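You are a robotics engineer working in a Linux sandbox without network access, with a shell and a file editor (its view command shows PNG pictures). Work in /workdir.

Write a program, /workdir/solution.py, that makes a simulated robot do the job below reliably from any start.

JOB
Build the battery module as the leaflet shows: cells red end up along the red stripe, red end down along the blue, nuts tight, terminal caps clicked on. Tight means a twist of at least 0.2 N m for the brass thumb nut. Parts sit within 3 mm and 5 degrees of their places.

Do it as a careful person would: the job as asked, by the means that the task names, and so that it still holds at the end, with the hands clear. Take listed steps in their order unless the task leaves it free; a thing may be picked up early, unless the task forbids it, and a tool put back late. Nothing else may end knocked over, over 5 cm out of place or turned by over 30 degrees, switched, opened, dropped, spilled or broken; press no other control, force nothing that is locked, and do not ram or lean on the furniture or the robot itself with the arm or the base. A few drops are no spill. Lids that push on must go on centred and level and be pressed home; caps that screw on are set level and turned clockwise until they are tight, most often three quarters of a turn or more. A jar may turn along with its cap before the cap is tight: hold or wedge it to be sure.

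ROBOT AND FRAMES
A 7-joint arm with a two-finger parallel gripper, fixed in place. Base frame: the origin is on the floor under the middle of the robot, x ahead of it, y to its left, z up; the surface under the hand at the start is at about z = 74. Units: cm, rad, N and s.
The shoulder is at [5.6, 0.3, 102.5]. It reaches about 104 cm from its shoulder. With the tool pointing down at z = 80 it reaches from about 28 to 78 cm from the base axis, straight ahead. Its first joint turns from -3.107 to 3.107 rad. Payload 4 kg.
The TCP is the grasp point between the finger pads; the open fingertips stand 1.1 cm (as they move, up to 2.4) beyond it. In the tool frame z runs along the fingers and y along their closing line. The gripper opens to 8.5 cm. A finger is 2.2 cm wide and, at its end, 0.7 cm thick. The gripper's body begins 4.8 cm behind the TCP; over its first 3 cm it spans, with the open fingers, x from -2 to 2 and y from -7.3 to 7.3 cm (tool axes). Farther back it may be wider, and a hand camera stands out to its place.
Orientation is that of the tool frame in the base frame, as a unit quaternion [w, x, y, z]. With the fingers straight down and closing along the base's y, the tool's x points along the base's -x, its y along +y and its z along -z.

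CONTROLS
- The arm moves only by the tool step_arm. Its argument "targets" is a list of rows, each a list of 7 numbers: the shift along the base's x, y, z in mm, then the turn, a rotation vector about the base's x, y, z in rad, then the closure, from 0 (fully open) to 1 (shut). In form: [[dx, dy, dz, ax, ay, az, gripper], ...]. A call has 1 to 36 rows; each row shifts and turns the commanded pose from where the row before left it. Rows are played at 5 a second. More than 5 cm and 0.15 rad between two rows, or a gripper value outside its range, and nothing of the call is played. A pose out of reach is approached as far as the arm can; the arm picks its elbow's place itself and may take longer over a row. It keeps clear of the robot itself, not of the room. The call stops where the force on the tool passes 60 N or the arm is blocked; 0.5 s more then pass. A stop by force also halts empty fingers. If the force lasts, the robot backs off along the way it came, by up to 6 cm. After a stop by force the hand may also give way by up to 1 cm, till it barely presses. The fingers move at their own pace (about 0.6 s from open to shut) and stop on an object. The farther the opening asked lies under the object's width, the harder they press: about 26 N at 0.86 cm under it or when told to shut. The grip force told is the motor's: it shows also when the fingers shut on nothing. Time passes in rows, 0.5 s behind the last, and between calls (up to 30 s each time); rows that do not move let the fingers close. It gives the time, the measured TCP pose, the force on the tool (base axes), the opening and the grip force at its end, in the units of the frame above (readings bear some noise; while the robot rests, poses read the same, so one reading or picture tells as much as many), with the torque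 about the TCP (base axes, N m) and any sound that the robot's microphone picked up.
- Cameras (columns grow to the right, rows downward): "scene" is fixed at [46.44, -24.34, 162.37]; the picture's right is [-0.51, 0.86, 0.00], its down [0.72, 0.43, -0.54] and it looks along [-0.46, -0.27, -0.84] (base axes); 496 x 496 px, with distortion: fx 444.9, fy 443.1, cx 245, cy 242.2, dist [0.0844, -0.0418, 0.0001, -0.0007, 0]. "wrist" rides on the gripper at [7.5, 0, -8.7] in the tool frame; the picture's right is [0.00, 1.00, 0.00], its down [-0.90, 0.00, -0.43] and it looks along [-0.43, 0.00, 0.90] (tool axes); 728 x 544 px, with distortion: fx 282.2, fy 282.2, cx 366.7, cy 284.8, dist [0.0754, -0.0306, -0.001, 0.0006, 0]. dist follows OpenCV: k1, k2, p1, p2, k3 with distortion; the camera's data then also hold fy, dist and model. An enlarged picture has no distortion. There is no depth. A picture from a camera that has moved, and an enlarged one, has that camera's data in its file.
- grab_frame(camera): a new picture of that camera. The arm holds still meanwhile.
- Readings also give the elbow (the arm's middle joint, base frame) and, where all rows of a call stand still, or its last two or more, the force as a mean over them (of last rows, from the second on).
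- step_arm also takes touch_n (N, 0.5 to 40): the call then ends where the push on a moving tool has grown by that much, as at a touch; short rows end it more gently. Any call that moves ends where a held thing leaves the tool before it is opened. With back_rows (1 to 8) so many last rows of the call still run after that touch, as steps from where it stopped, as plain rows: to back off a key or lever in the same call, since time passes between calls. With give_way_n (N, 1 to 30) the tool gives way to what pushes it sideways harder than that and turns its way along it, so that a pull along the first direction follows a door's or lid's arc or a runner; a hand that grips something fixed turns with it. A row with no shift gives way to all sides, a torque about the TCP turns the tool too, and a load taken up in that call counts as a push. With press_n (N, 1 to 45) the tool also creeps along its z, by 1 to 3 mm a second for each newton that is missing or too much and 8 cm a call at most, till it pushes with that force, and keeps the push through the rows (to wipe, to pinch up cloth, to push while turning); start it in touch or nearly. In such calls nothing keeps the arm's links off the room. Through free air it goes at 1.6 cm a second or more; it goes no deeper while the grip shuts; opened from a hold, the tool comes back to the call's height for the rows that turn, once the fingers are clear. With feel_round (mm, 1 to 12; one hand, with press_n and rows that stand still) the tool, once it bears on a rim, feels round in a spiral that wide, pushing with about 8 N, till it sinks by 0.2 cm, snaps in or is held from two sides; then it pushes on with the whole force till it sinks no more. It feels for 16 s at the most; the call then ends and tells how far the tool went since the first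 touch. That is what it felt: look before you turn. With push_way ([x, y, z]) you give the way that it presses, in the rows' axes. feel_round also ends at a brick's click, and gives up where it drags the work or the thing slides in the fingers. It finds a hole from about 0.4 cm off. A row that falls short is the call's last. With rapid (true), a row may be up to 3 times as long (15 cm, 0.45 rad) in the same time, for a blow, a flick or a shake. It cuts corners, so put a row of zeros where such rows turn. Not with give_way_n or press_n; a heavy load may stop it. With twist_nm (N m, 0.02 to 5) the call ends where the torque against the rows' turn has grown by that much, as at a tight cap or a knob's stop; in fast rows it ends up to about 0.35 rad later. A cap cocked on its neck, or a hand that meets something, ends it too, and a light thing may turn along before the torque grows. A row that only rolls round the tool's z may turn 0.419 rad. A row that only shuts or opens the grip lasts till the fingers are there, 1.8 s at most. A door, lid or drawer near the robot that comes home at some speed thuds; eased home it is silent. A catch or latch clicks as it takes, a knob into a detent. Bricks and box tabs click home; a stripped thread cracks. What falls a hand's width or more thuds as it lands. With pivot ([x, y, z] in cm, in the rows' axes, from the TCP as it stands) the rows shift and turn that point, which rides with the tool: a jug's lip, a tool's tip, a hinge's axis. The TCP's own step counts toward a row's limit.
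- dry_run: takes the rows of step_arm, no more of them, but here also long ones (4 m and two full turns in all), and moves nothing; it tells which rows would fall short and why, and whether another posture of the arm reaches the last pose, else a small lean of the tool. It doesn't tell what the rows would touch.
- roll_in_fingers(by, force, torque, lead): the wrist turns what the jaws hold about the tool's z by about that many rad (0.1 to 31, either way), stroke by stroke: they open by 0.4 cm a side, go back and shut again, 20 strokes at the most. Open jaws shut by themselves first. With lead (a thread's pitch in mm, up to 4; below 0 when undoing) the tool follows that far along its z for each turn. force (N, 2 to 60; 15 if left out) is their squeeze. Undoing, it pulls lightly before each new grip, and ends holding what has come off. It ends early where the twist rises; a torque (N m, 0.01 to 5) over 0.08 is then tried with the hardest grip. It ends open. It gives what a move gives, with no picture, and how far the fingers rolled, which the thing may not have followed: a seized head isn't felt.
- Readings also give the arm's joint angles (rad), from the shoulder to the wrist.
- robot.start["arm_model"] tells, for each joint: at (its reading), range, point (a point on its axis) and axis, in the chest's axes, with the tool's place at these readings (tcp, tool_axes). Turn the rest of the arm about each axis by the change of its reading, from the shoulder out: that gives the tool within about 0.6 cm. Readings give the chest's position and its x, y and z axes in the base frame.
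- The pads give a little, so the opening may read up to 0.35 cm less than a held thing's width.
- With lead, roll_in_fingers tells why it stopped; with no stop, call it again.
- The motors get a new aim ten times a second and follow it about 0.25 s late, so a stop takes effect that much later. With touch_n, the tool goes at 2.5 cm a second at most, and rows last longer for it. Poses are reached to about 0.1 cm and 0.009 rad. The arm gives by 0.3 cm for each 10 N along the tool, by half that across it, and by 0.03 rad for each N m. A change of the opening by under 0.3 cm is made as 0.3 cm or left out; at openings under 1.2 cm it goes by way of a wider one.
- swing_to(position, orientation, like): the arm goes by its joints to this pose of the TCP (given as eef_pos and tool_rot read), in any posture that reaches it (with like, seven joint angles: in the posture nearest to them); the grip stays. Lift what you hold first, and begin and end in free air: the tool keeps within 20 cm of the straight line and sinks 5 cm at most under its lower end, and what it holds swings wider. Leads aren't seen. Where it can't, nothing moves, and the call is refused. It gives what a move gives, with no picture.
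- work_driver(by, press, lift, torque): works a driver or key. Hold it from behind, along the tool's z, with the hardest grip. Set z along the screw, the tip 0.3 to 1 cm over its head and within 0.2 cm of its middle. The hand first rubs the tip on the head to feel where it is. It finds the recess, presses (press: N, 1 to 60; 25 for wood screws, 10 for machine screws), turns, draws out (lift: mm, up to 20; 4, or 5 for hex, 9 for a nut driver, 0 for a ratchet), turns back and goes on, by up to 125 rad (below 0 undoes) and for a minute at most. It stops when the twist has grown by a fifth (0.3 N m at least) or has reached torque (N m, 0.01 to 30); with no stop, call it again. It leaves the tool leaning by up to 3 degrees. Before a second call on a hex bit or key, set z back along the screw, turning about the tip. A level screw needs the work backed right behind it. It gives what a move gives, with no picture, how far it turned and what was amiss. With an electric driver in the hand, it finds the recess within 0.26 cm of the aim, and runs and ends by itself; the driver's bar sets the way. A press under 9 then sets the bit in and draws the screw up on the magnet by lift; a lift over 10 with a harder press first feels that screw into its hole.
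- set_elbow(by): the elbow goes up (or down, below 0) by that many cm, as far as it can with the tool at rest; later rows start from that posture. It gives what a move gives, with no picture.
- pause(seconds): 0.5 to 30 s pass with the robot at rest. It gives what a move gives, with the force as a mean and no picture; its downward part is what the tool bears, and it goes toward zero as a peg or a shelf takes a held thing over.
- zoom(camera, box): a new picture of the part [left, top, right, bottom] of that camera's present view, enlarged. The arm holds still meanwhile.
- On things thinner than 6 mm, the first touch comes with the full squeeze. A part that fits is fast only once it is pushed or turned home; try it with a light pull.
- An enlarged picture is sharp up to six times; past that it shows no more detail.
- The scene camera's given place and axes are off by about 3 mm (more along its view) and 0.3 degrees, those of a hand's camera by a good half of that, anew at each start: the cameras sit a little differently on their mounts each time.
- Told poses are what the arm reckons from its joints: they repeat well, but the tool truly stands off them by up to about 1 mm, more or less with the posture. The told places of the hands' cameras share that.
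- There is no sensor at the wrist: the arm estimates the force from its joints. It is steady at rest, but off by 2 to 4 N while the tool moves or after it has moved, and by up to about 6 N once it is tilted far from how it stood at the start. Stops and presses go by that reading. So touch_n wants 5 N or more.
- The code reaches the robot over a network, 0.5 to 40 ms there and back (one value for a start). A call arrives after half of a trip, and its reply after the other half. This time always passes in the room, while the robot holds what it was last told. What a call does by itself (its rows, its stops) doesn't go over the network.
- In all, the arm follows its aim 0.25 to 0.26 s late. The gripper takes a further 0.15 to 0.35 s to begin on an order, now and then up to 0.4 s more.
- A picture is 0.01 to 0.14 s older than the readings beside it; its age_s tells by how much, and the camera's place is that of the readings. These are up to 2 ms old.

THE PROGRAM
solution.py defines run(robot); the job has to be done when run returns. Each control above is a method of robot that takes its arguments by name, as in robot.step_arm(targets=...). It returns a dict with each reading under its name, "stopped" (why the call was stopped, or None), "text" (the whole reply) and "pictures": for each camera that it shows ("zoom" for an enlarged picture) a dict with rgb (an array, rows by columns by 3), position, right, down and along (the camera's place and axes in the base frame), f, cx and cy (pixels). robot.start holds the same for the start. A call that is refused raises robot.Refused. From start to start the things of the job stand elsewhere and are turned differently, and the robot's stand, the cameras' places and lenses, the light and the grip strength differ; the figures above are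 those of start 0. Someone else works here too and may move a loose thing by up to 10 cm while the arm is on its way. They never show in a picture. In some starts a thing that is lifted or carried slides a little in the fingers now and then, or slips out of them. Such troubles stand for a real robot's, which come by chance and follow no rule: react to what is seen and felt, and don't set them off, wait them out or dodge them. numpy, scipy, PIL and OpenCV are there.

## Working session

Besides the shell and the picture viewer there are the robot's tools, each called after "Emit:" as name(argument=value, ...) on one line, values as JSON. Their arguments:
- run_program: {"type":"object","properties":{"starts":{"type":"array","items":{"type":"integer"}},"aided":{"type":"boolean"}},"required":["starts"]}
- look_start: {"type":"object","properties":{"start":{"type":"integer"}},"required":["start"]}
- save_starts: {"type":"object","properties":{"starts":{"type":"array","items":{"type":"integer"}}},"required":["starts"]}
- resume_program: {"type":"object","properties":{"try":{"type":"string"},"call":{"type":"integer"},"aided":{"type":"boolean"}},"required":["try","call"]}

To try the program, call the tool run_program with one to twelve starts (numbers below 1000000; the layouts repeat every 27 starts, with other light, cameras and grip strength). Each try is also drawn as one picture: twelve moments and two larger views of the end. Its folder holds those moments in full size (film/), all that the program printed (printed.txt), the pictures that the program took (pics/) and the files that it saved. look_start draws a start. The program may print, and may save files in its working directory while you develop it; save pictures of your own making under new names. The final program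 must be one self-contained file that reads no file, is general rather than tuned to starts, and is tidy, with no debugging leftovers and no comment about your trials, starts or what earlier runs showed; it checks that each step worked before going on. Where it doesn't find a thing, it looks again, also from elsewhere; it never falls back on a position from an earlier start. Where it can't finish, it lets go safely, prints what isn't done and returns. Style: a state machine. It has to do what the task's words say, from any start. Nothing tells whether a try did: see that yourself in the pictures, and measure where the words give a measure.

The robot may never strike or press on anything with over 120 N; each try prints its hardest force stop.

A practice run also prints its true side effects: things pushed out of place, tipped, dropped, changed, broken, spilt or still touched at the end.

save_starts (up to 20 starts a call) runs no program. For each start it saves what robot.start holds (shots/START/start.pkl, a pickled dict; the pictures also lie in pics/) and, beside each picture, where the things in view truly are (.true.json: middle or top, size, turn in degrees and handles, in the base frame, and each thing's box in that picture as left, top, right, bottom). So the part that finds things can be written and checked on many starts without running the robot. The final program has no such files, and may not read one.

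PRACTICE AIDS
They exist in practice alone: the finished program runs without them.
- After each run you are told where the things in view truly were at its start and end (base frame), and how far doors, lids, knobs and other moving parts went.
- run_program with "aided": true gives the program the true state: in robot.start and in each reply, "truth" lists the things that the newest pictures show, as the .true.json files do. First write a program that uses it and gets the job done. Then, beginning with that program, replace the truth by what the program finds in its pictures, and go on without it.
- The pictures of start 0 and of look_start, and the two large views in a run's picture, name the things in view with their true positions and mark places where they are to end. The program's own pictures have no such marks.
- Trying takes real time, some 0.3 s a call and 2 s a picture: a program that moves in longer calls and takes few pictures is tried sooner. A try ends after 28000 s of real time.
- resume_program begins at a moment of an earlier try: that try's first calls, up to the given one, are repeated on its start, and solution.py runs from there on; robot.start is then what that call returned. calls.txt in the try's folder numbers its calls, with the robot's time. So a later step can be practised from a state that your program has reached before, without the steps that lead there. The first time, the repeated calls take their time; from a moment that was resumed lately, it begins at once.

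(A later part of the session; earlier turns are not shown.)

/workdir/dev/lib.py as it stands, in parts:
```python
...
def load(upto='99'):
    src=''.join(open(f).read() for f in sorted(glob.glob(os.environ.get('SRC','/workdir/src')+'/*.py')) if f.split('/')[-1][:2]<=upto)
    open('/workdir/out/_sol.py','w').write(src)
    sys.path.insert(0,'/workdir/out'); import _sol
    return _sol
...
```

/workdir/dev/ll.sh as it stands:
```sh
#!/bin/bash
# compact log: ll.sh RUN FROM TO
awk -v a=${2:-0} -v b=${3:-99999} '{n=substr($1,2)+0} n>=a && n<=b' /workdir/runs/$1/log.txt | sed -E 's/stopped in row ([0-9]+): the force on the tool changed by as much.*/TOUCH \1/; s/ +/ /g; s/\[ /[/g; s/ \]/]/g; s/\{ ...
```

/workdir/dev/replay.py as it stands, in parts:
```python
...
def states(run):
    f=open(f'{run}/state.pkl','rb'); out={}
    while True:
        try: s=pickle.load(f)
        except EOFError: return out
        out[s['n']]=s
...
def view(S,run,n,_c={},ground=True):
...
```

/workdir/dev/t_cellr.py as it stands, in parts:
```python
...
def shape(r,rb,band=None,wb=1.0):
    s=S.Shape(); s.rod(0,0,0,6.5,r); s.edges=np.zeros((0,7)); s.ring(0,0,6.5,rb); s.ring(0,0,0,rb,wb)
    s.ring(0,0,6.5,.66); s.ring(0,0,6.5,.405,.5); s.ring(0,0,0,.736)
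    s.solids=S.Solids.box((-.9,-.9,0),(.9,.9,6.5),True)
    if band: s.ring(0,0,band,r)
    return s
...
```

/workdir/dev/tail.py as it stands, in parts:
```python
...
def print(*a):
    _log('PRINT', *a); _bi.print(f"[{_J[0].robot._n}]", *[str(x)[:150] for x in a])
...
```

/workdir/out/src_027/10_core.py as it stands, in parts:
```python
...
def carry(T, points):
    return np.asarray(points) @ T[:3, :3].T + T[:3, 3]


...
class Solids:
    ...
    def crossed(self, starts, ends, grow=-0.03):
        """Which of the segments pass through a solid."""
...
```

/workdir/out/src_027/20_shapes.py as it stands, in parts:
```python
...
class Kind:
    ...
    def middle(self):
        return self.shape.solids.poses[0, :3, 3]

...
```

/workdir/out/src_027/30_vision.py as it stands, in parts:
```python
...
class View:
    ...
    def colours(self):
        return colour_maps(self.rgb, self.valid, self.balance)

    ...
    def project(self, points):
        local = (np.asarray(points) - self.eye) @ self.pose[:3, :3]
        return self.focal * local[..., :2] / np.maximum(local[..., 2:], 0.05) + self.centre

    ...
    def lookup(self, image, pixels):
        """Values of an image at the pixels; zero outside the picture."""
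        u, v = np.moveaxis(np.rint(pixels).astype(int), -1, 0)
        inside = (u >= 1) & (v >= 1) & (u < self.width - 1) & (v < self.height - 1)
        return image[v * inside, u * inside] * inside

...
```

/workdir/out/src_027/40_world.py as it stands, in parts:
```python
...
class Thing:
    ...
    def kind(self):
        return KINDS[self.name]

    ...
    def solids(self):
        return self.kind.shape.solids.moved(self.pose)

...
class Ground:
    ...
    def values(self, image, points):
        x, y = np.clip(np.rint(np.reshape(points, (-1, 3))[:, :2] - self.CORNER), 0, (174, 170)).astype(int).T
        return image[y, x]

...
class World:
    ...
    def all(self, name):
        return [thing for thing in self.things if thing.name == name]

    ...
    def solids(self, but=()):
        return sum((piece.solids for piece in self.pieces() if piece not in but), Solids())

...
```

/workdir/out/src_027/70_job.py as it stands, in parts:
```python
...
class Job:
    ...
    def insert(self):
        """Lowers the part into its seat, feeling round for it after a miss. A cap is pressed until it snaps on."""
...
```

```bash
cd /workdir && cat > dev/t_warm2.py <<'EOF'
import sys; sys.path.insert(0,'/workdir/dev')
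from lib import *; import replay as R
from multiprocessing import Pool
S=load()
def one(run):
    st=R.states(run); out={}
    first=next((s for s in st.values() if sum(t[0]=='bar' for t in s['things'])==2 and s['n']>10),None)
    if not first: return run,out
    for n,s in st.items():
        bars=[t for t in s['things'] if t[0]=='bar']
        if not bars and s['held']!='bar': continue
        v,w,s=R.view(S,run,n,ground=False)
        for b in w.all('bar')+([w.held] if s['held']=='bar' else []):
            pts=S.carry(b.pose,b.kind.shape.patches[0][1]); uv=v.project(pts); ok=v.lookup(v.clear,uv)
            if ok.sum()<=8: continue
            ok2=ok&~w.solids(but=[b]).crossed(pts,v.eye,0.3)
            x=v.lookup(v.colours['warmth'],uv)
            key='held%d'%sum(m[0]=='bar' for m in s['mounted']) if b is w.held else tuple((b.middle[:2]/8).round().astype(int).tolist())
            out.setdefault(key,[]).append((n,round(float(np.percentile(x[ok],70)),2),round(float(np.percentile(x[ok2],70)),2) if ok2.sum()>8 else None,round(float(np.median(x[ok2])),2) if ok2.sum()>8 else None))
    return run,out
for run,out in Pool(2).map(one,sorted(sum((glob.glob(f'/workdir/runs/{p}*') for p in sys.argv[1:]),[])),1):
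    txt=''
    for k,v in out.items():
        a=np.array([x[1] for x in v]); b=np.array([x[2] for x in v if x[2] is not None])
        if len(b): txt+=f' | {k} n{len(b)} raw max {a.max():.2f} masked {b.min():.2f} {np.median(b):.2f} {b.max():.2f}' if k[0]!='h' else f' | {k} {b.min():.2f} {b.max():.2f}'
    print(run[-11:],txt)
EOF
time python dev/t_warm2.py 027 023_start8
```

```text
023_start81  | (-2, -7) n32 raw max 1.07 masked 0.04 0.70 1.07 | (0, -5) n42 raw max 0.11 masked -0.11 -0.05 0.11 | held0 0.25 0.31 | held1 0.10 0.10
023_start82  | (7, -4) n22 raw max 0.10 masked -0.01 0.04 0.10 | (9, -1) n42 raw max 1.10 masked 0.13 0.91 1.10 | held0 0.72 0.97 | held1 0.10 0.11
023_start83  | (3, -7) n32 raw max 1.02 masked -0.25 0.58 1.02 | (3, -4) n32 raw max 1.19 masked -0.08 -0.02 0.08 | (4, -8) n4 raw max 0.83 masked 0.67 0.72 0.83 | (4, -7) n4 raw max 1.02 masked 0.41 0.89 1.02 | held0 0.99 1.04 | held1 0.07 0.12
023_start84  | (3, -5) n37 raw max 0.12 masked -0.01 0.05 0.12 | (4, -6) n29 raw max 1.06 masked 0.19 0.67 1.06 | held0 1.03 1.07 | held1 0.03 0.06
023_start85  | (3, -5) n46 raw max 0.10 masked 0.01 0.04 0.10 | (2, -8) n17 raw max 1.05 masked 0.48 0.80 1.05 | held0 1.01 1.02 | (4, -6) n4 raw max 0.13 masked 0.04 0.06 0.13 | held1 0.00 0.03
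023_start86  | (7, -4) n28 raw max 1.00 masked 0.27 0.81 1.00 | (6, -2) n39 raw max 0.13 masked 0.01 0.06 0.13 | held0 1.04 1.05 | held1 0.05 0.05
023_start87  | (3, -7) n22 raw max 1.09 masked 0.26 0.76 1.09 | (4, -5) n58 raw max 0.09 masked -0.05 0.02 0.09 | held0 1.04 1.04 | held1 0.04 0.05
023_start88  | (5, -6) n11 raw max 0.08 masked -0.10 0.00 0.08 | (8, -4) n1 raw max -0.17 masked -0.20 -0.20 -0.20 | (6, -1) n29 raw max 1.28 masked 0.07 0.84 1.01 | held0 1.01 1.02 | held1 -0.08 -0.03
023_start89  | (4, -5) n20 raw max 0.10 masked 0.01 0.08 0.10 | (6, -4) n42 raw max 1.04 masked 0.75 0.89 1.04 | held0 1.01 1.03 | held1 0.01 0.06
027_start14  | (7, -4) n10 raw max 1.04 masked 0.71 0.85 1.04 | (5, -1) n32 raw max 0.11 masked -0.06 -0.03 0.11 | (7, -5) n7 raw max 0.92 masked 0.39 0.71 0.92 | held0 1.05 1.09 | held1 0.01 0.03
027_start15  | (2, -8) n33 raw max 0.11 masked 0.01 0.05 0.11 | (1, -6) n10 raw max 1.04 masked 0.22 0.84 1.04 | held0 0.59 0.78 | held1 0.10 0.13
027_start16  | (3, -5) n23 raw max 0.12 masked -0.05 0.00 0.12 | (1, -6) n5 raw max 1.16 masked 0.38 0.77 1.16 | held0 1.06 1.06 | held1 0.02 0.04
027_start17  | (5, -2) n41 raw max 0.10 masked -0.04 0.02 0.10 | (5, -5) n14 raw max 0.96 masked 0.10 0.68 0.96 | (5, -4) n4 raw max 0.89 masked 0.41 0.58 0.89 | held0 1.06 1.08 | held1 -0.03 0.04
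027_start18  | (5, 0) n34 raw max 0.12 masked -0.04 0.01 0.12 | (5, -3) n10 raw max 1.02 masked 0.24 0.82 1.02 | (9, -8) n1 raw max 0.34 masked 0.07 0.07 0.07 | held0 1.08 1.09 | held1 0.02 0.04
027_start19  | (7, -5) n14 raw max 1.03 masked 0.22 0.51 1.03 | (6, -3) n34 raw max 0.87 masked -0.06 -0.02 0.09 | (6, -5) n12 raw max 1.05 masked 0.23 0.34 1.05 | held0 0.43 0.53 | held1 0.09 0.12
027_start20  | (6, -4) n23 raw max 0.09 masked -0.07 0.03 0.09 | (5, -2) n28 raw max 1.06 masked 0.36 0.85 1.06 | held0 0.84 0.88 | held1 0.11 0.13
027_start21  | (2, -6) n28 raw max 1.36 masked -0.03 0.10 0.12 | (1, -5) n25 raw max 1.07 masked 0.60 0.97 1.07 | held0 0.11 0.14 | held1 0.64 0.95
027_start22  | (12, -3) n7 raw max 0.43 masked 0.32 0.32 0.43 | (9, 1) n1 raw max 0.07 masked 0.07 0.07 0.07 | (11, -2) n10 raw max 0.86 masked 0.63 0.70 0.86 | (7, 2) n8 raw max 0.31 masked 0.28 0.29 0.31 | (12, -1) n2 raw max 0.38 masked 0.32 0.35 0.38 | (12, -2) n1 raw max 0.69 masked 0.69 0.69 0.69 | (8, -1) n19 raw max 0.35 masked 0.06 0.23 0.35 | (7, 3) n1 raw max 0.27 masked 0.27 0.27 0.27
027_start23  | (4, -5) n23 raw max 0.06 masked -0.06 0.02 0.06 | (4, -6) n36 raw max 0.94 masked 0.14 0.62 0.94 | (3, -5) n13 raw max 0.06 masked -0.07 0.03 0.06 | held0 0.65 0.74 | held1 -0.07 0.01
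027_start24  | (3, -4) n29 raw max 1.02 masked 0.13 0.84 1.02 | (1, -6) n34 raw max 0.11 masked -0.08 0.06 0.11 | held0 1.03 1.04 | held1 -0.01 0.02
027_start25  | (8, -3) n1 raw max 0.86 masked -0.21 -0.21 -0.21 | (6, 0) n30 raw max 1.13 masked 0.52 0.90 1.13 | (5, -3) n28 raw max 0.09 masked -0.05 0.03 0.09 | (6, 1) n5 raw max 1.19 masked 0.98 1.00 1.19 | held0 1.05 1.06 | held1 -0.05 -0.03
real	1m4.055s
user	1m51.619s
sys	0m8.497s
```

View /workdir/runs/027_start21/v0239.jpg

```text
The path /workdir/runs/027_start21/v0239.jpg does not exist. Please provide a valid path.
```

```bash
cd /workdir && W=260 dev/ll.sh 027_start22 0 75 | grep -vE "^\[[0-9]+ [0-9]+s\] [0-9]+r " | cut -c1-330 | head -90
```

```text
[1 0s] STATE survey cooling plate
[3 1s] swing_to p [41.53, -25.87, 108.03] F [1.6, 0.7, 0.4] w 8.51 j37 -0.1 0.0 
[5 10s] update 5 3.6s gone [] new ['leaflet[91.2 -4.3]', 'base[36.2 -2.3]', 'cooler[74.4 6.1]', 'nut[61.9 -1.1]'] missing {'frame': 1, 'clamp': 1, 'tray': 1, 'cell': 8, 'bar': 2, 'nut': 1, 'red cap': 1, 'black cap': 1, 'rack': 1}
[7 16s] update 7 4.5s gone ['nut[61.9 -1.1]'] new ['cell[64. 26.8]', 'cell[56.4 22.4]', 'cell[47.2 18.2]', 'cell[59.3 17.]', 'cell[58. 25.7]', 'cell[60.9 20.2]', 'cell[62.4 23.5]', 'cell[53.2 -14.4]'] missing {'frame': 1, 'clamp': 1, 'tray': 1, 'bar': 2, 'nut'
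[9 22s] update 9 2.4s gone ['cell[53.2 -14.4]'] new ['cell[59.8 28.8]'] missing {'frame': 1, 'clamp': 1, 'tray': 1, 'bar': 2, 'nut': 2, 'red cap': 1, 'black cap': 1, 'rack': 1}
[11 26s] update 11 3.5s gone ['cell[59.6 16.8]', 'cell[64. 26.8]', 'cell[59.8 28.8]', 'cell[62.4 23.5]'] new ['cell[61. 18.9]', 'cell[60.2 17.6]', 'cell[58. 24.5]', 'cell[47.8 18.5]', 'nut[61.8 -1.3]', 'nut[49.5 10.6]'] missing {'frame': 1, 'clamp': 1, 'tray':
[11 26s] STATE choose cooling plate
[11 26s] STATE move_base cooling plate
[13 33s] update 13 2.0s gone [] new [] missing {'frame': 1, 'clamp': 1, 'tray': 1, 'bar': 2, 'red cap': 1, 'black cap': 1, 'rack': 1}
[13 33s] STATE choose cooling plate
[13 33s] STATE move_base cooling plate
[21 48s] update 21 2.7s gone [] new [] missing {'frame': 1, 'clamp': 1, 'tray': 1, 'bar': 2, 'red cap': 1, 'black cap': 1, 'rack': 1}
[21 48s] STATE choose cooling plate
[21 48s] STATE move_base cooling plate
[29 59s] update 29 2.4s gone [] new [] missing {'frame': 1, 'clamp': 1, 'tray': 1, 'bar': 2, 'red cap': 1, 'black cap': 1, 'rack': 1}
[29 59s] STATE choose cooling plate
[29 59s] STATE move_base cooling plate
[37 71s] update 37 2.1s gone [] new [] missing {'frame': 1, 'clamp': 1, 'tray': 1, 'bar': 2, 'red cap': 1, 'black cap': 1, 'rack': 1}
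[37 71s] STATE choose cooling plate
[37 71s] STATE move_base cooling plate
[45 82s] update 45 2.3s gone [] new [] missing {'frame': 1, 'clamp': 1, 'tray': 1, 'bar': 2, 'red cap': 1, 'black cap': 1, 'rack': 1}
[45 82s] STATE choose cooling plate
[45 82s] STATE move_base cooling plate
[53 94s] update 53 2.7s gone [] new [] missing {'frame': 1, 'clamp': 1, 'tray': 1, 'bar': 2, 'red cap': 1, 'black cap': 1, 'rack': 1}
[53 94s] STATE choose cooling plate
[53 94s] STATE move_base cooling plate
[61 106s] update 61 2.1s gone ['cooler[73.9 5.9]'] new ['cooler[73.3 7.]'] missing {'frame': 1, 'clamp': 1, 'tray': 1, 'bar': 2, 'red cap': 1, 'black cap': 1, 'rack': 1}
[61 106s] STATE choose cooling plate
[61 106s] STATE move_base cooling plate
[69 118s] update 69 2.7s gone [] new [] missing {'frame': 1, 'clamp': 1, 'tray': 1, 'bar': 2, 'red cap': 1, 'black cap': 1, 'rack': 1}
[69 118s] STATE choose cooling plate
[69 118s] STATE move_base cooling plate
```

View /workdir/runs/027_start22/film.png

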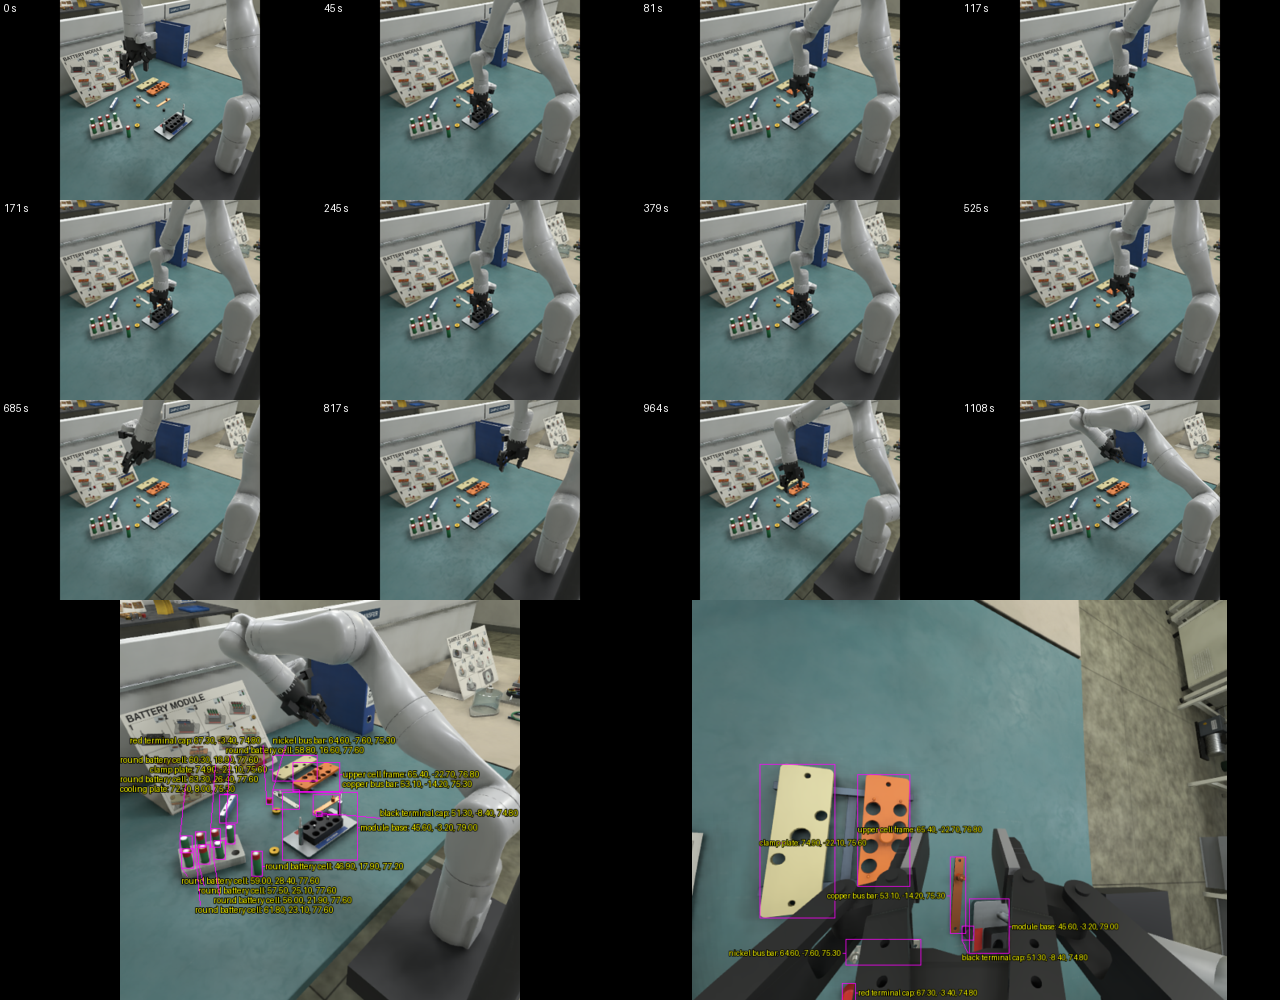

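```bash
cd /workdir && python tools/mont.py out/m.png 2 1.0 runs/027_start22/v0005.jpg runs/027_start22/v0007.jpg runs/027_start22/v0009.jpg runs/027_start22/v0011.jpg; python - <<'EOF'
import sys; sys.path.insert(0,'/workdir/dev')
from lib import *; import replay as R
S=load()
for n in (5,7,9,11,13):
    v,w,s=R.view(S,'/workdir/runs/027_start22',n,ground=False); print(n,np.round(v.colours['balance'],2),v.colours['table'].mean())
EOF
cat tools/mont.py | head -20
```

```text
5 [  0.   0. 130.] 0.14971225
7 [  0.   0. 130.] 0.25578102
9 [  0.   0. 130.] 0.19647706
11 [  0.   0. 130.] 0.17580307
13 [  0.   0. 130.] 0.14673078
import sys
from PIL import Image
# usage: mont.py out cols scale files...
out, cols, scale = sys.argv[1], int(sys.argv[2]), float(sys.argv[3])
ims=[Image.open(f).convert('RGB') for f in sys.argv[4:]]
ims=[i.resize((int(i.width*scale),int(i.height*scale)),Image.LANCZOS) for i in ims]
w=max(i.width for i in ims);h=max(i.height for i in ims)
rows=(len(ims)+cols-1)//cols
M=Image.new('RGB',(w*cols,h*rows))
for k,i in enumerate(ims): M.paste(i,((k%cols)*w,(k//cols)*h))
M.save(out)
```

View /workdir/out/m.png

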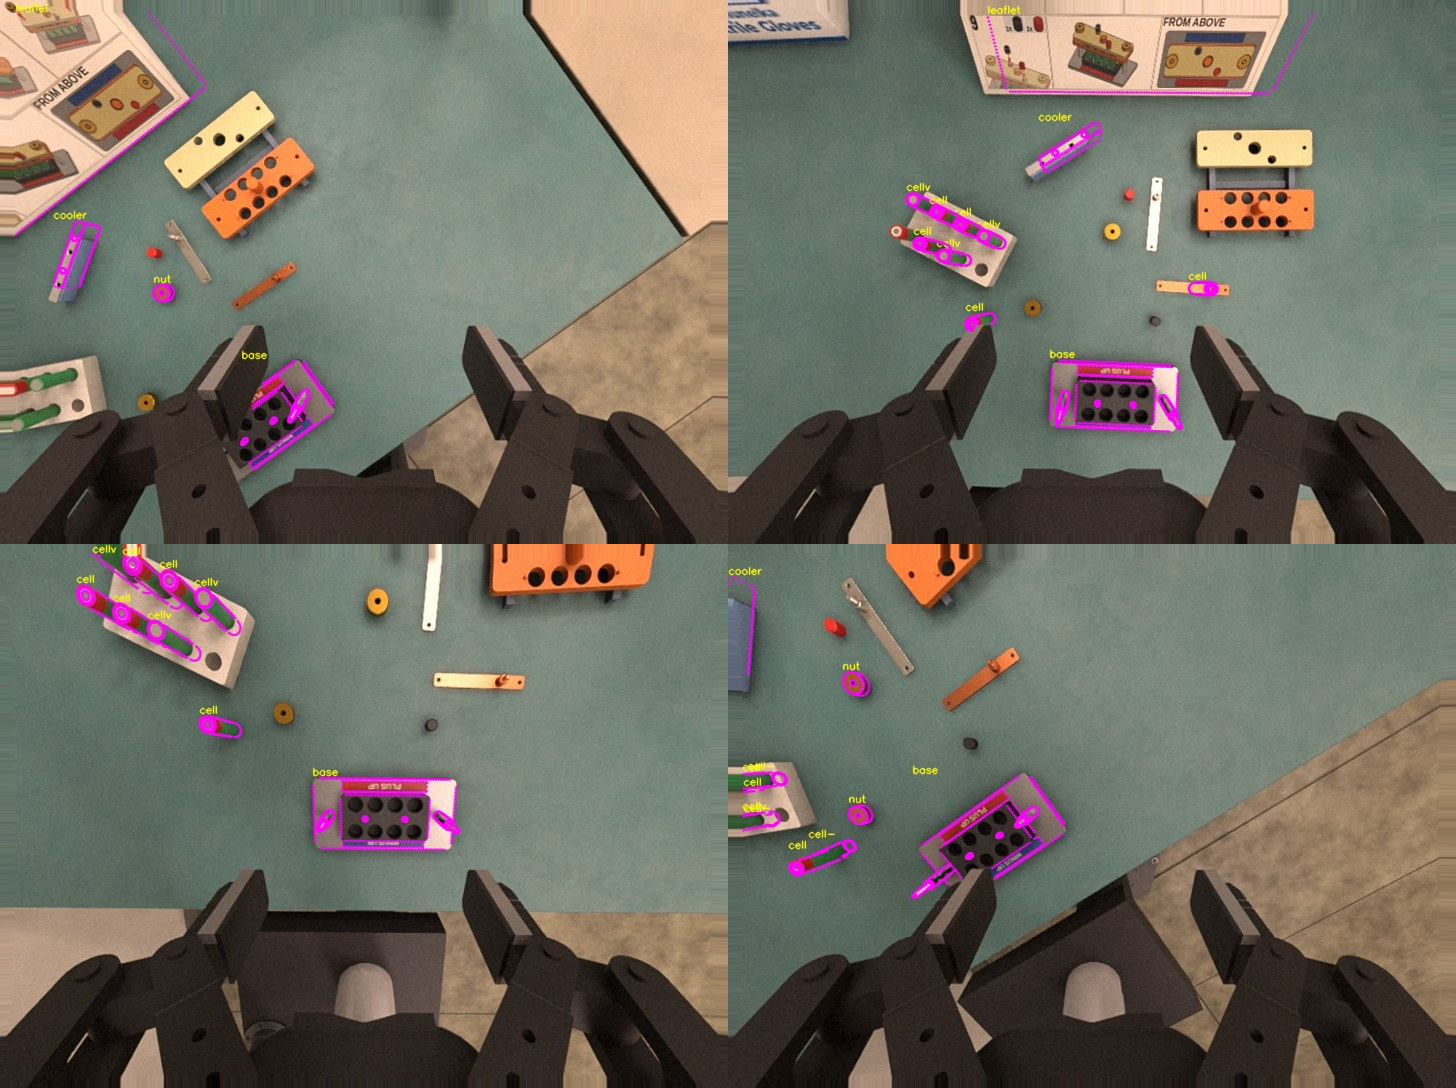

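```bash
cd /workdir && wc -l src/* && cat src/30_vision*
```

```text
   235 src/10_core.py
   363 src/20_shapes.py
   391 src/30_vision.py
   416 src/40_world.py
   228 src/50_arm.py
   493 src/60_plan.py
   728 src/70_job.py
  2854 total


# ---------------------------------------------------------------- pictures

NEUTRAL = (0.0, 0.0, 130.0)     # colour cast toward red and toward blue, and the table's brightness


def colour_maps(rgb, valid, balance):
    """For each colour name, how well each pixel matches it (0 to 1).

    The table's teal serves as the reference for colour cast and brightness; where little of it
    shows, the given balance does. Overexposed pixels match every colour that may have burnt out.
    """
    red, green, blue = np.moveaxis(cv2.GaussianBlur(rgb, (0, 0), 0.6) + 6, -1, 0)
    burnt_red, burnt = ramp(red, 250, 257), ramp(np.minimum(red, green), 250, 257)
    warm, cold = np.log(red / green), np.log(blue / green)
    table = valid & (np.abs(warm + 0.3) < 0.15) & (np.abs(cold + 0.02) < 0.12) & (green > 60)
    level = balance[2]
    if table.mean() > 0.15:
        balance = np.median(warm[table]) + 0.28, np.median(cold[table]) + 0.015, np.median(green[table])
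        share, total = (cv2.resize(cv2.GaussianBlur(image[::4, ::4].astype(np.float32), (0, 0), 7), green.shape[::-1])
                        for image in (table, table * green))
        level = (total + 0.02 * balance[2]) / (share + 0.02)
    warm, cold = warm - balance[0], cold - balance[1]
    light = np.log(green / level)
    grey = ramp(warm, -0.19, -0.11) * ramp(warm, 0.25, 0.15) * ramp(cold, -0.2, -0.12) * ramp(cold, 0.16, 0.09)
    teal = ramp(warm, -0.1, -0.17) * ramp(warm, -0.75, -0.6) * ramp(cold, -0.17, -0.1) * ramp(cold, 0.12, 0.06)
    maps = {
        'table': teal * ramp(light, -0.9, -0.55) * ramp(light, 0.45, 0.3),
        'green': ramp(cold, -0.08, -0.17) * ramp(warm, -0.1, -0.22),
        'red': ramp(warm, 0.12, 0.3) * ramp(cold + 0.2 * warm, -0.25, -0.12),
        'orange': ramp(warm + 0.15 * (burnt_red - burnt), 0.1, 0.22) * ramp(cold + 0.2 * warm, -0.08, -0.2),
        'yellow': ramp(cold, -0.08, -0.15) * ramp(warm + 0.4 * cold, 0.12, 0.04) * ramp(warm, -0.2, -0.1),
        'blue': ramp(cold, 0.03, 0.09),
        'dark': np.maximum(grey * ramp(light, -0.05, -0.25), ramp(light, -0.4, -0.65) * ramp(warm, 0.3, 0.2)
                           * ramp(np.abs(cold), 0.25, 0.15)),
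        'metal': np.maximum(grey * ramp(light, -0.6, -0.35), ramp(light, 0.25, 0.4) * ramp(cold, -0.16, -0.1)),
        'paper': ramp(warm, -0.09, -0.03) * ramp(light, -0.15, 0.1),
    }
    maps['brass'] = maps['yellow'] * ramp(cold, -0.38, -0.5)
    maps['yellow'] = np.maximum(maps['yellow'], burnt)
    for name in ('metal', 'paper'):
        maps[name] = np.maximum(maps[name], burnt * ramp(cold, -0.2, -0.12))
    maps['ground'] = np.maximum(maps['table'], maps['blue'] * ramp(cold, 0.5, 0.4))
    maps['cell'] = np.maximum(maps['green'], maps['red'])
    maps['bar'] = np.maximum(maps['metal'], ramp(warm, 0.0, 0.08) * ramp(cold + 0.2 * warm, 0.05, 0.0))
    return Colours(maps, warmth=warm - cold, balance=balance)


class Colours(dict):
    """Colour maps that also answer to names like 'not red' and 'metal or blue'."""

    def __missing__(self, name):
        if name.startswith('not '):
            self[name] = 1 - self[name[4:]]
        else:
            first, second = name.split(' or ')
            self[name] = np.maximum(self[first], self[second])
        return self[name]


class View:
    """A picture without distortion, and the pose of its camera."""

    def __init__(self, picture, correction=np.eye(4), hand=Solids(), balance=NEUTRAL):
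        rgb = np.asarray(picture['rgb'], np.float32)
        self.height, self.width = rgb.shape[:2]
        self.focal, self.centre = float(picture['f']), np.array([picture['cx'], picture['cy']], float)
        self.valid = np.ones(rgb.shape[:2], bool)
        if 'dist' in picture:
            lens, ideal = (np.array([[self.focal, 0, self.centre[0]], [0, fy, self.centre[1]], [0, 0, 1]])
                           for fy in (picture['fy'], self.focal))
            u, v = cv2.initUndistortRectifyMap(lens, np.array(picture['dist'], float), None, ideal,
                                               (self.width, self.height), cv2.CV_32FC1)
            rgb = np.clip(cv2.remap(rgb, u, v, cv2.INTER_CUBIC, borderMode=cv2.BORDER_REPLICATE), 0, 255)
            self.valid = (u > 0) & (v > 0) & (u < self.width - 1) & (v < self.height - 1)
        left, _, right = np.linalg.svd(np.column_stack([picture[k] for k in ('right', 'down', 'along')]))
        self.told = pose(picture['position'], left @ right)
        self.pose = self.told @ correction
        self.hand, self.balance = hand, balance
        self.rgb = rgb
        self.smooth = cv2.GaussianBlur(rgb, (0, 0), 0.7)

    @property
    def eye(self):
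        return self.pose[:3, 3]

    def colours(self):
        return colour_maps(self.rgb, self.valid, self.balance)

    def clear(self):
        """Mask of the pixels that show something other than the hand."""
        v, u = np.mgrid[1.5:self.height + 1.5:4, 1.5:self.width + 1.5:4]
        ends = self.eye + 40 * self.rays(np.c_[u.ravel(), v.ravel()])
        hidden = self.hand.crossed(self.eye, ends, 0.15).reshape(u.shape)
        return self.valid & ~hidden.repeat(4, 0).repeat(4, 1)[:self.height, :self.width]

    def axes_toward(self, point):
        """Axes whose z runs along the line of sight to a point."""
        return turn(shortest_turn(self.pose[:3, 2], point - self.eye)) @ self.pose[:3, :3]

    def project(self, points):
        local = (np.asarray(points) - self.eye) @ self.pose[:3, :3]
        return self.focal * local[..., :2] / np.maximum(local[..., 2:], 0.05) + self.centre

    def rays(self, pixels):
        return unit(np.c_[(pixels - self.centre) / self.focal, np.ones(len(pixels))] @ self.pose[:3, :3].T)

    def on_plane(self, pixels, z):
        rays = self.rays(pixels)
        return self.eye + rays * (z - self.eye[2]) / np.minimum(rays[:, 2:], -0.05)

    def lookup(self, image, pixels):
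        """Values of an image at the pixels; zero outside the picture."""
        u, v = np.moveaxis(np.rint(pixels).astype(int), -1, 0)
        inside = (u >= 1) & (v >= 1) & (u < self.width - 1) & (v < self.height - 1)
        return image[v * inside, u * inside] * inside

    def sharpness(self, point):
        """Pixels per cm of the table's plane at a point."""
        return self.focal * abs(self.eye[2] - point[2]) / distance(self.eye, point) ** 2

    def fill(self, mask, corners, value):
        """Paints the outline of a convex body into a mask."""
        if np.max((corners - self.eye) @ self.pose[:3, 2]) > 1:
            pixels = np.clip(self.project(corners), -20000, 20000).astype(np.int32)
            cv2.fillConvexPoly(mask, cv2.convexHull(pixels), int(value))

    def cover(self, solids, grow=0.0):
        """Mask of the pixels that the solids cover."""
        mask = np.zeros((self.height, self.width), np.uint8)
        for corners in solids.hulls(grow):
            self.fill(mask, corners, 1)
        return mask > 0


# ---------------------------------------------------------------- finding by colour

def colour_score(view, shape, poses, known, hue=None, blockers=None):
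    """How well the shape's colours match at each pose (0 to 1), and the share that is in sight.

    Pixels outside the mask known speak neither for nor against a pose, nor does metal that mirrors the
    table. With a hue, the part may lie on anything: its first patch has to show that hue, and its
    surroundings must not. With blockers, the part's own spots count wherever those do not hide them.
    """
    poses = np.reshape(poses, (-1, 4, 4))
    spots, (shiny, normals) = shape.spots, shape.mirrors
    own = np.concatenate([[not beside] * len(points) for _, points, beside in shape.patches])
    telling = own & np.concatenate([['not ' not in colour] * len(points) for colour, points, _ in shape.patches])
    scores, shares = [], []
    for batch in np.array_split(poses, len(poses) // 2000 + 1):
        middle = batch[:, :3, :3] @ spots.mean(0) + batch[:, :3, 3]
        toward_eye, up = np.einsum('hji,hj->hi', batch[:, :3, :3], unit(view.eye - middle)), batch[:, 2, :3]
        mirrors_table = 2 * (toward_eye @ normals.T) * (up @ normals.T) < (toward_eye * up).sum(1, keepdims=True)
        shown = shape.sight[np.argmax(toward_eye @ DIRECTIONS.T, axis=1)] & ~(shiny & mirrors_table)
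        places = spots @ batch[:, :3, :3].transpose(0, 2, 1) + batch[:, None, :3, 3]
        pixels = view.project(places)
        seen = view.lookup(known, pixels)
        if blockers is not None:
            hidden = (blockers + view.hand).crossed(places.reshape(-1, 3), view.eye).reshape(seen.shape)
            seen = np.where(own, view.lookup(view.valid, pixels) & ~hidden, seen)
        seen &= shown
        logs, weights, first = 0.0, 1e-6, 0
        for colour, points, beside in shape.patches:
            if hue and (beside or not first):
                colour = 'not ' * beside + hue
            part = slice(first, first + len(points))
            first += len(points)
            count, hidden = seen[:, part].sum(1), (shown[:, part] & ~seen[:, part]).sum(1)
            matched = (view.lookup(view.colours[colour], pixels[:, part]) * seen[:, part]).sum(1)
            weight = np.minimum(count + 0.3 * hidden, 4) / 4
            logs = logs + weight * np.log(0.03 + (matched + 0.15 * hidden + 0.05) / (count + 0.3 * hidden + 0.1))
            weights = weights + weight
        scores.append(np.exp(logs / weights) * (shown[:, telling].sum(1) >= 4))
        shares.append(seen[:, telling].sum(1) / np.maximum(shown[:, telling].sum(1), 4))
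    return np.concatenate(scores), np.concatenate(shares)


def nudged(T, deltas, pivot, axes):
    """The pose after each delta: a shift and a turn about the pivot, both in the given axes."""
    deltas = np.reshape(deltas, (-1, 6))
    turns = turn(deltas[:, 3:] @ axes.T)
    poses = np.tile(np.eye(4), (len(deltas), 1, 1))
    poses[:, :3, :3] = turns @ T[:3, :3]
    poses[:, :3, 3] = turns @ (T[:3, 3] - pivot) + pivot + deltas[:, :3] @ axes.T
    return poses


RANDOM = np.random.default_rng(1)


def climb(view, shape, T, sigma, known, hue=None, axes=np.eye(3)):
    """Improves a pose's colour score by a shrinking random search."""
    pivot = carry(T, shape.spots.mean(0))
    mean, sigma = np.zeros(6), np.array(sigma, float)
    for _ in range(4):
        deltas = mean + sigma * RANDOM.standard_normal((150, 6))
        scores, _ = colour_score(view, shape, nudged(T, deltas, pivot, axes), known, hue)
        best = deltas[np.argsort(-scores)[:15]]
        mean, sigma = best.mean(0), best.std(0) + 0.15 * sigma
    return nudged(T, mean, pivot, axes)[0]


def seed_places(view, mask, heights, pitch):
    """Where the pixels of a mask lie on planes at these heights, thinned out and shuffled."""
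    v, u = np.nonzero(mask)
    places = np.vstack([view.on_plane(np.c_[u, v], z)[:, :2] for z in heights])
    return RANDOM.permutation(np.unique(np.rint(places / pitch), axis=0) * pitch)


def proposals(view, kind, rest, region, known, most):
    """The best-scoring places of a kind of part in one resting pose, within a region of the picture."""
    colour, heights = kind.seed
    span = kind.span if abs(rest[2, 2]) > 0.9 else 2 * np.pi
    yaws = np.arange(0, span, 0.12 if kind.radius > 2 else 0.25) if span else [0.0]
    seeds = region & (view.colours[colour] > 0.5)
    places = seed_places(view, seeds, TABLE + np.array(heights), kind.pitch)[:60000 // len(yaws)]
    if not len(places):
        return []
    middle = carry(rest, kind.shape.spots.mean(0)) * (kind.radius < 2) * (1, 1, 0)
    poses = np.repeat([at(z=TABLE, yaw=yaw) @ shifted(rest, -middle) for yaw in yaws], len(places), axis=0)
    places = np.tile(places, (len(yaws), 1))
    poses[:, :2, 3] += places
    scores, _ = colour_score(view, kind.shape, poses, known)
    sigma, found = (kind.pitch, kind.pitch, 0, 0, 0, 0.08 if span else 0), []
    while len(found) < most and scores.max() > 0.45:
        best = np.argmax(scores)
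        found.append(climb(view, kind.shape, poses[best], sigma, known))
        scores[np.linalg.norm(places - places[best], axis=1) < max(1.5, 0.7 * kind.radius)] = 0
    return found


def stray_proposals(view, kind, hue, solids, region, known, most, variety):
    """The best-scoring poses of a part that may lie in any attitude, on the table or on the solids.

    With variety, several attitudes are proposed for the same place.
    """
    places = seed_places(view, region & known & (view.colours[hue] > 0.5), [TABLE], kind.pitch)[:1200]
    if not len(places):
        return []
    feet = np.c_[places, np.full(len(places), TABLE)]
    slopes, heights = (view.eye - feet) / (view.eye[2] - TABLE), np.arange(0, 12, 0.25)
    gaps = np.minimum(solids.gap(feet[:, None] + slopes[:, None] * heights[:, None], 1.5), heights)
    middle, halves = kind.middle, kind.shape.solids.halves[0]
    free = (gaps >= halves.min() - 0.1) & (np.minimum.accumulate(gaps[:, ::-1], axis=1)[:, ::-1] >= 0)
    rays, levels = np.nonzero(free[:, 1:] & ~free[:, :-1])
    if not len(rays):
        return []
    count = min(50000, 1000 * len(rays))
    pick = RANDOM.integers(len(rays), size=count)
    angles = RANDOM.normal(0, (10, 0.25, 0.35), (count, 3)) + np.outer(RANDOM.integers(4, size=count), UP * np.pi / 2)
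    poses = np.tile(np.eye(4), (count, 1, 1))
    poses[:, :3, :3] = Rotation.from_euler('ZYX', angles).as_matrix()
    drop = -(poses[:, 2, :3] @ (np.vstack(kind.shape.solids.hulls()) - middle).T).min(1)
    height = np.maximum(heights[levels[pick] + 1] + RANDOM.random(count) * (drop - halves.min()), drop)
    middles = feet[rays[pick]] + slopes[rays[pick]] * height[:, None]
    poses[:, :3, 3] = middles - poses[:, :3, :3] @ middle
    scores, _ = colour_score(view, kind.shape, poses, known, hue)
    sigma, found = np.array([0.7 * kind.pitch] * 2 + [0.3] + [0.25 / halves.max() ** 0.5] * 3), []
    while len(found) < most and scores.max() > 0.5:
        best = np.argmax(scores)
        found.append(climb(view, kind.shape, poses[best], sigma, known, hue, view.axes_toward(middles[best])))
        near = np.linalg.norm(middles - middles[best], axis=1) < max(1.2, 0.5 * halves.max())
        agreement = (poses[:, :3, :3] * poses[best, :3, :3]).sum(1)[:, 0 if kind.span else 2:]
        scores[near & (agreement.min(1) > (0.9 if variety else -2))] = 0
    return found


# ---------------------------------------------------------------- measuring by edges

@dataclass
class Fit:
    pose: np.ndarray
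    support: float = 0.0        # share of the edges in sight that lie on an edge of the picture
    share: float = 0.0          # share of the edges that are in sight
    weight: float = 0.0         # how many those are
    matches: tuple = ()         # points of the shape, their pixels, normals and weights

    @property
    def plain(self):
        """Whether the edges alone leave no doubt."""
        return self.support > 0.7 and self.weight > 100


def edges_in_sight(view, shape, T, blockers):
    edges = shape.edges_from(carry(inverse(T), view.eye))
    edges = edges[~shape.solids.moved(T).crossed(carry(T, edges[:, :3]), view.eye)]
    points = carry(T, edges[:, :3])
    seen = view.lookup(view.valid, view.project(points)) & ~(blockers + view.hand).crossed(points, view.eye)
    return edges[seen], edges[seen, 6].sum() / max(edges[:, 6].sum(), 1e-6)


def edge_profiles(view, pixels, normals, reach):
    """Strength of the picture's edges across each model edge, at offsets up to reach."""
    step = max(0.5, reach / 24)
    lag = max(1, int(round(0.75 / step)))
    offsets = np.arange(-int(reach / step) - lag, int(reach / step) + lag + 1) * step
    lines = pixels[:, None] + offsets[:, None] * normals[:, None]
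    along = normals[:, None, ::-1] * (1, -1)
    colours = np.mean([cv2.remap(view.smooth, (lines + k * along).astype(np.float32), None, cv2.INTER_LINEAR,
                                 borderMode=cv2.BORDER_REPLICATE) for k in (-1.5, 0, 1.5)], axis=0)
    change = np.linalg.norm(colours[:, 2 * lag:] - colours[:, :-2 * lag], axis=2)
    level = colours.mean((1, 2))[:, None]
    return offsets[lag:-lag], change / (level + 40)


def edge_peaks(offsets, strength):
    """Offset and merit (0 to 1) of every peak in the profiles."""
    before, here, after = strength[:, :-2], strength[:, 1:-1], strength[:, 2:]
    part = 0.5 * (before - after) / np.minimum(before - 2 * here + after, -1e-9)
    merit = here ** 2 / (here ** 2 + 0.07 ** 2) * (here >= before) * (here > after)
    merit *= np.sqrt(here / (strength.max(1, keepdims=True) + 1e-9))
    return offsets[1:-1] + np.clip(part, -1, 1) * (offsets[1] - offsets[0]), merit


def best_jump(offsets, strength, slopes, weights, sigma):
    """The delta that brings most edges onto edges of the picture, by a shrinking random search."""
    merit = (strength ** 2 / (strength ** 2 + 0.2 ** 2)).astype(np.float32)
    step, rows = offsets[1] - offsets[0], np.arange(len(strength))
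    mean, scatter = np.zeros(6), sigma.copy()
    for count, blur in ((1500, 2.5), (500, 2.0), (300, 1.2), (200, 0.8)):
        soft = cv2.GaussianBlur(merit, (15, 1), blur)
        deltas = mean + scatter * RANDOM.standard_normal((count, 6))
        columns = np.clip(np.rint((deltas @ slopes.T - offsets[0]) / step).astype(int), 0, len(offsets) - 1)
        scores = soft[rows, columns] @ weights / weights.sum() - 0.002 * ((deltas / sigma) ** 2).sum(1)
        best = deltas[np.argsort(-scores)[:8]]
        mean, scatter = best[:3].mean(0), 0.7 * best.std(0) + 0.1 * scatter
    return mean


def fit_edges(view, shape, start, sigma, blockers=Solids(), pivot=None, axes=np.eye(3)):
    """Fits a shape's edges to the picture. sigma tells how uncertain the start is in each delta."""
    sigma = np.maximum(sigma, 1e-4)
    pivot = carry(start, shape.edges[:, :3].mean(0)) if pivot is None else pivot
    delta = np.zeros(6)
    for reach in (None, 7.0, 4.0, 3.0):
        T = nudged(start, delta, pivot, axes)[0]
        edges, share = edges_in_sight(view, shape, T, blockers)
        if len(edges) < 12:
            return Fit(start)
        points, weights = carry(T, edges[:, :3]), edges[:, 6]
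        pixels = view.project(points)
        normals = unit(view.project(points + 0.01 * edges[:, 3:6] @ T[:3, :3].T) - pixels)[:, ::-1] * (-1, 1)
        probes = nudged(start, delta + 1e-3 * np.eye(6), pivot, axes)
        slopes = np.column_stack([((view.project(carry(probe, edges[:, :3])) - pixels) * normals).sum(1) * 1e3
                                  for probe in probes])
        if reach is None:
            reach = 2.5 * np.percentile(np.linalg.norm(slopes * sigma, axis=1), 80)
            if reach > 3:
                delta = best_jump(*edge_profiles(view, pixels, normals, min(reach + 2, 150)), slopes, weights, sigma)
            continue
        peaks, merit = edge_peaks(*edge_profiles(view, pixels, normals, reach))
        step = np.zeros(6)
        for width in np.linspace(reach / 2.5, reach / 4, 4):
            belief = merit * np.exp(-0.5 * ((peaks - (slopes @ step)[:, None]) / width) ** 2)
            total = belief.sum(1)
            aim, trust = (belief * peaks).sum(1) / (total + 1e-9), weights * total / (total + 0.15)
            weighted = slopes * (trust * min(1.0, 40 / weights.sum()) / 0.2)[:, None]
            step = np.linalg.solve(weighted.T @ slopes + np.diag(sigma ** -2.0), weighted.T @ aim - delta / sigma ** 2)
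        delta = delta + step
    near = (merit * (np.abs(peaks - (slopes @ step)[:, None]) < 1.3)).max(1)
    return Fit(nudged(start, delta, pivot, axes)[0], float(near @ weights / weights.sum()), share, weights.sum(),
               (edges[:, :3], pixels + aim[:, None] * normals, normals, trust))


def calibrate(views, fits):
    """The wrist camera's offset from its told place, and the pose of the standing thing that all views show.

    The arm stands a little off its reckoning in each view, which is solved for as well.
    """
    start = at(*fits[0].pose[:2, 3], TABLE, yaw_of(fits[0].pose))
    sigma = np.array([(0.2, 0.2, 0.35, 0.003, 0.003, 0.003), (5, 5, 0.02, 0.002, 0.002, 1),
                      *[(0.04, 0.04, 0.04, 0.001, 0.001, 0.0015)] * len(views)])

    def unpack(x):
        camera, thing, *arm = x.reshape(sigma.shape) * sigma
        return pose(camera[:3], turn(camera[3:])), nudged(start, [thing, *(thing + arm)], start[:3, 3], np.eye(3))

    def misfit(x):
        correction, (_, *seen) = unpack(x)
        errors = [x]
        for view, fit, T in zip(views, fits, seen):
            points, pixels, normals, trust = fit.matches
            view.pose = view.told @ correction
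            errors.append(((view.project(carry(T, points)) - pixels) * normals).sum(1) * np.sqrt(trust) * 0.6)
        return np.concatenate(errors)

    correction, (T, *_) = unpack(least_squares(misfit, np.zeros(sigma.size)).x)
    return correction, T
```

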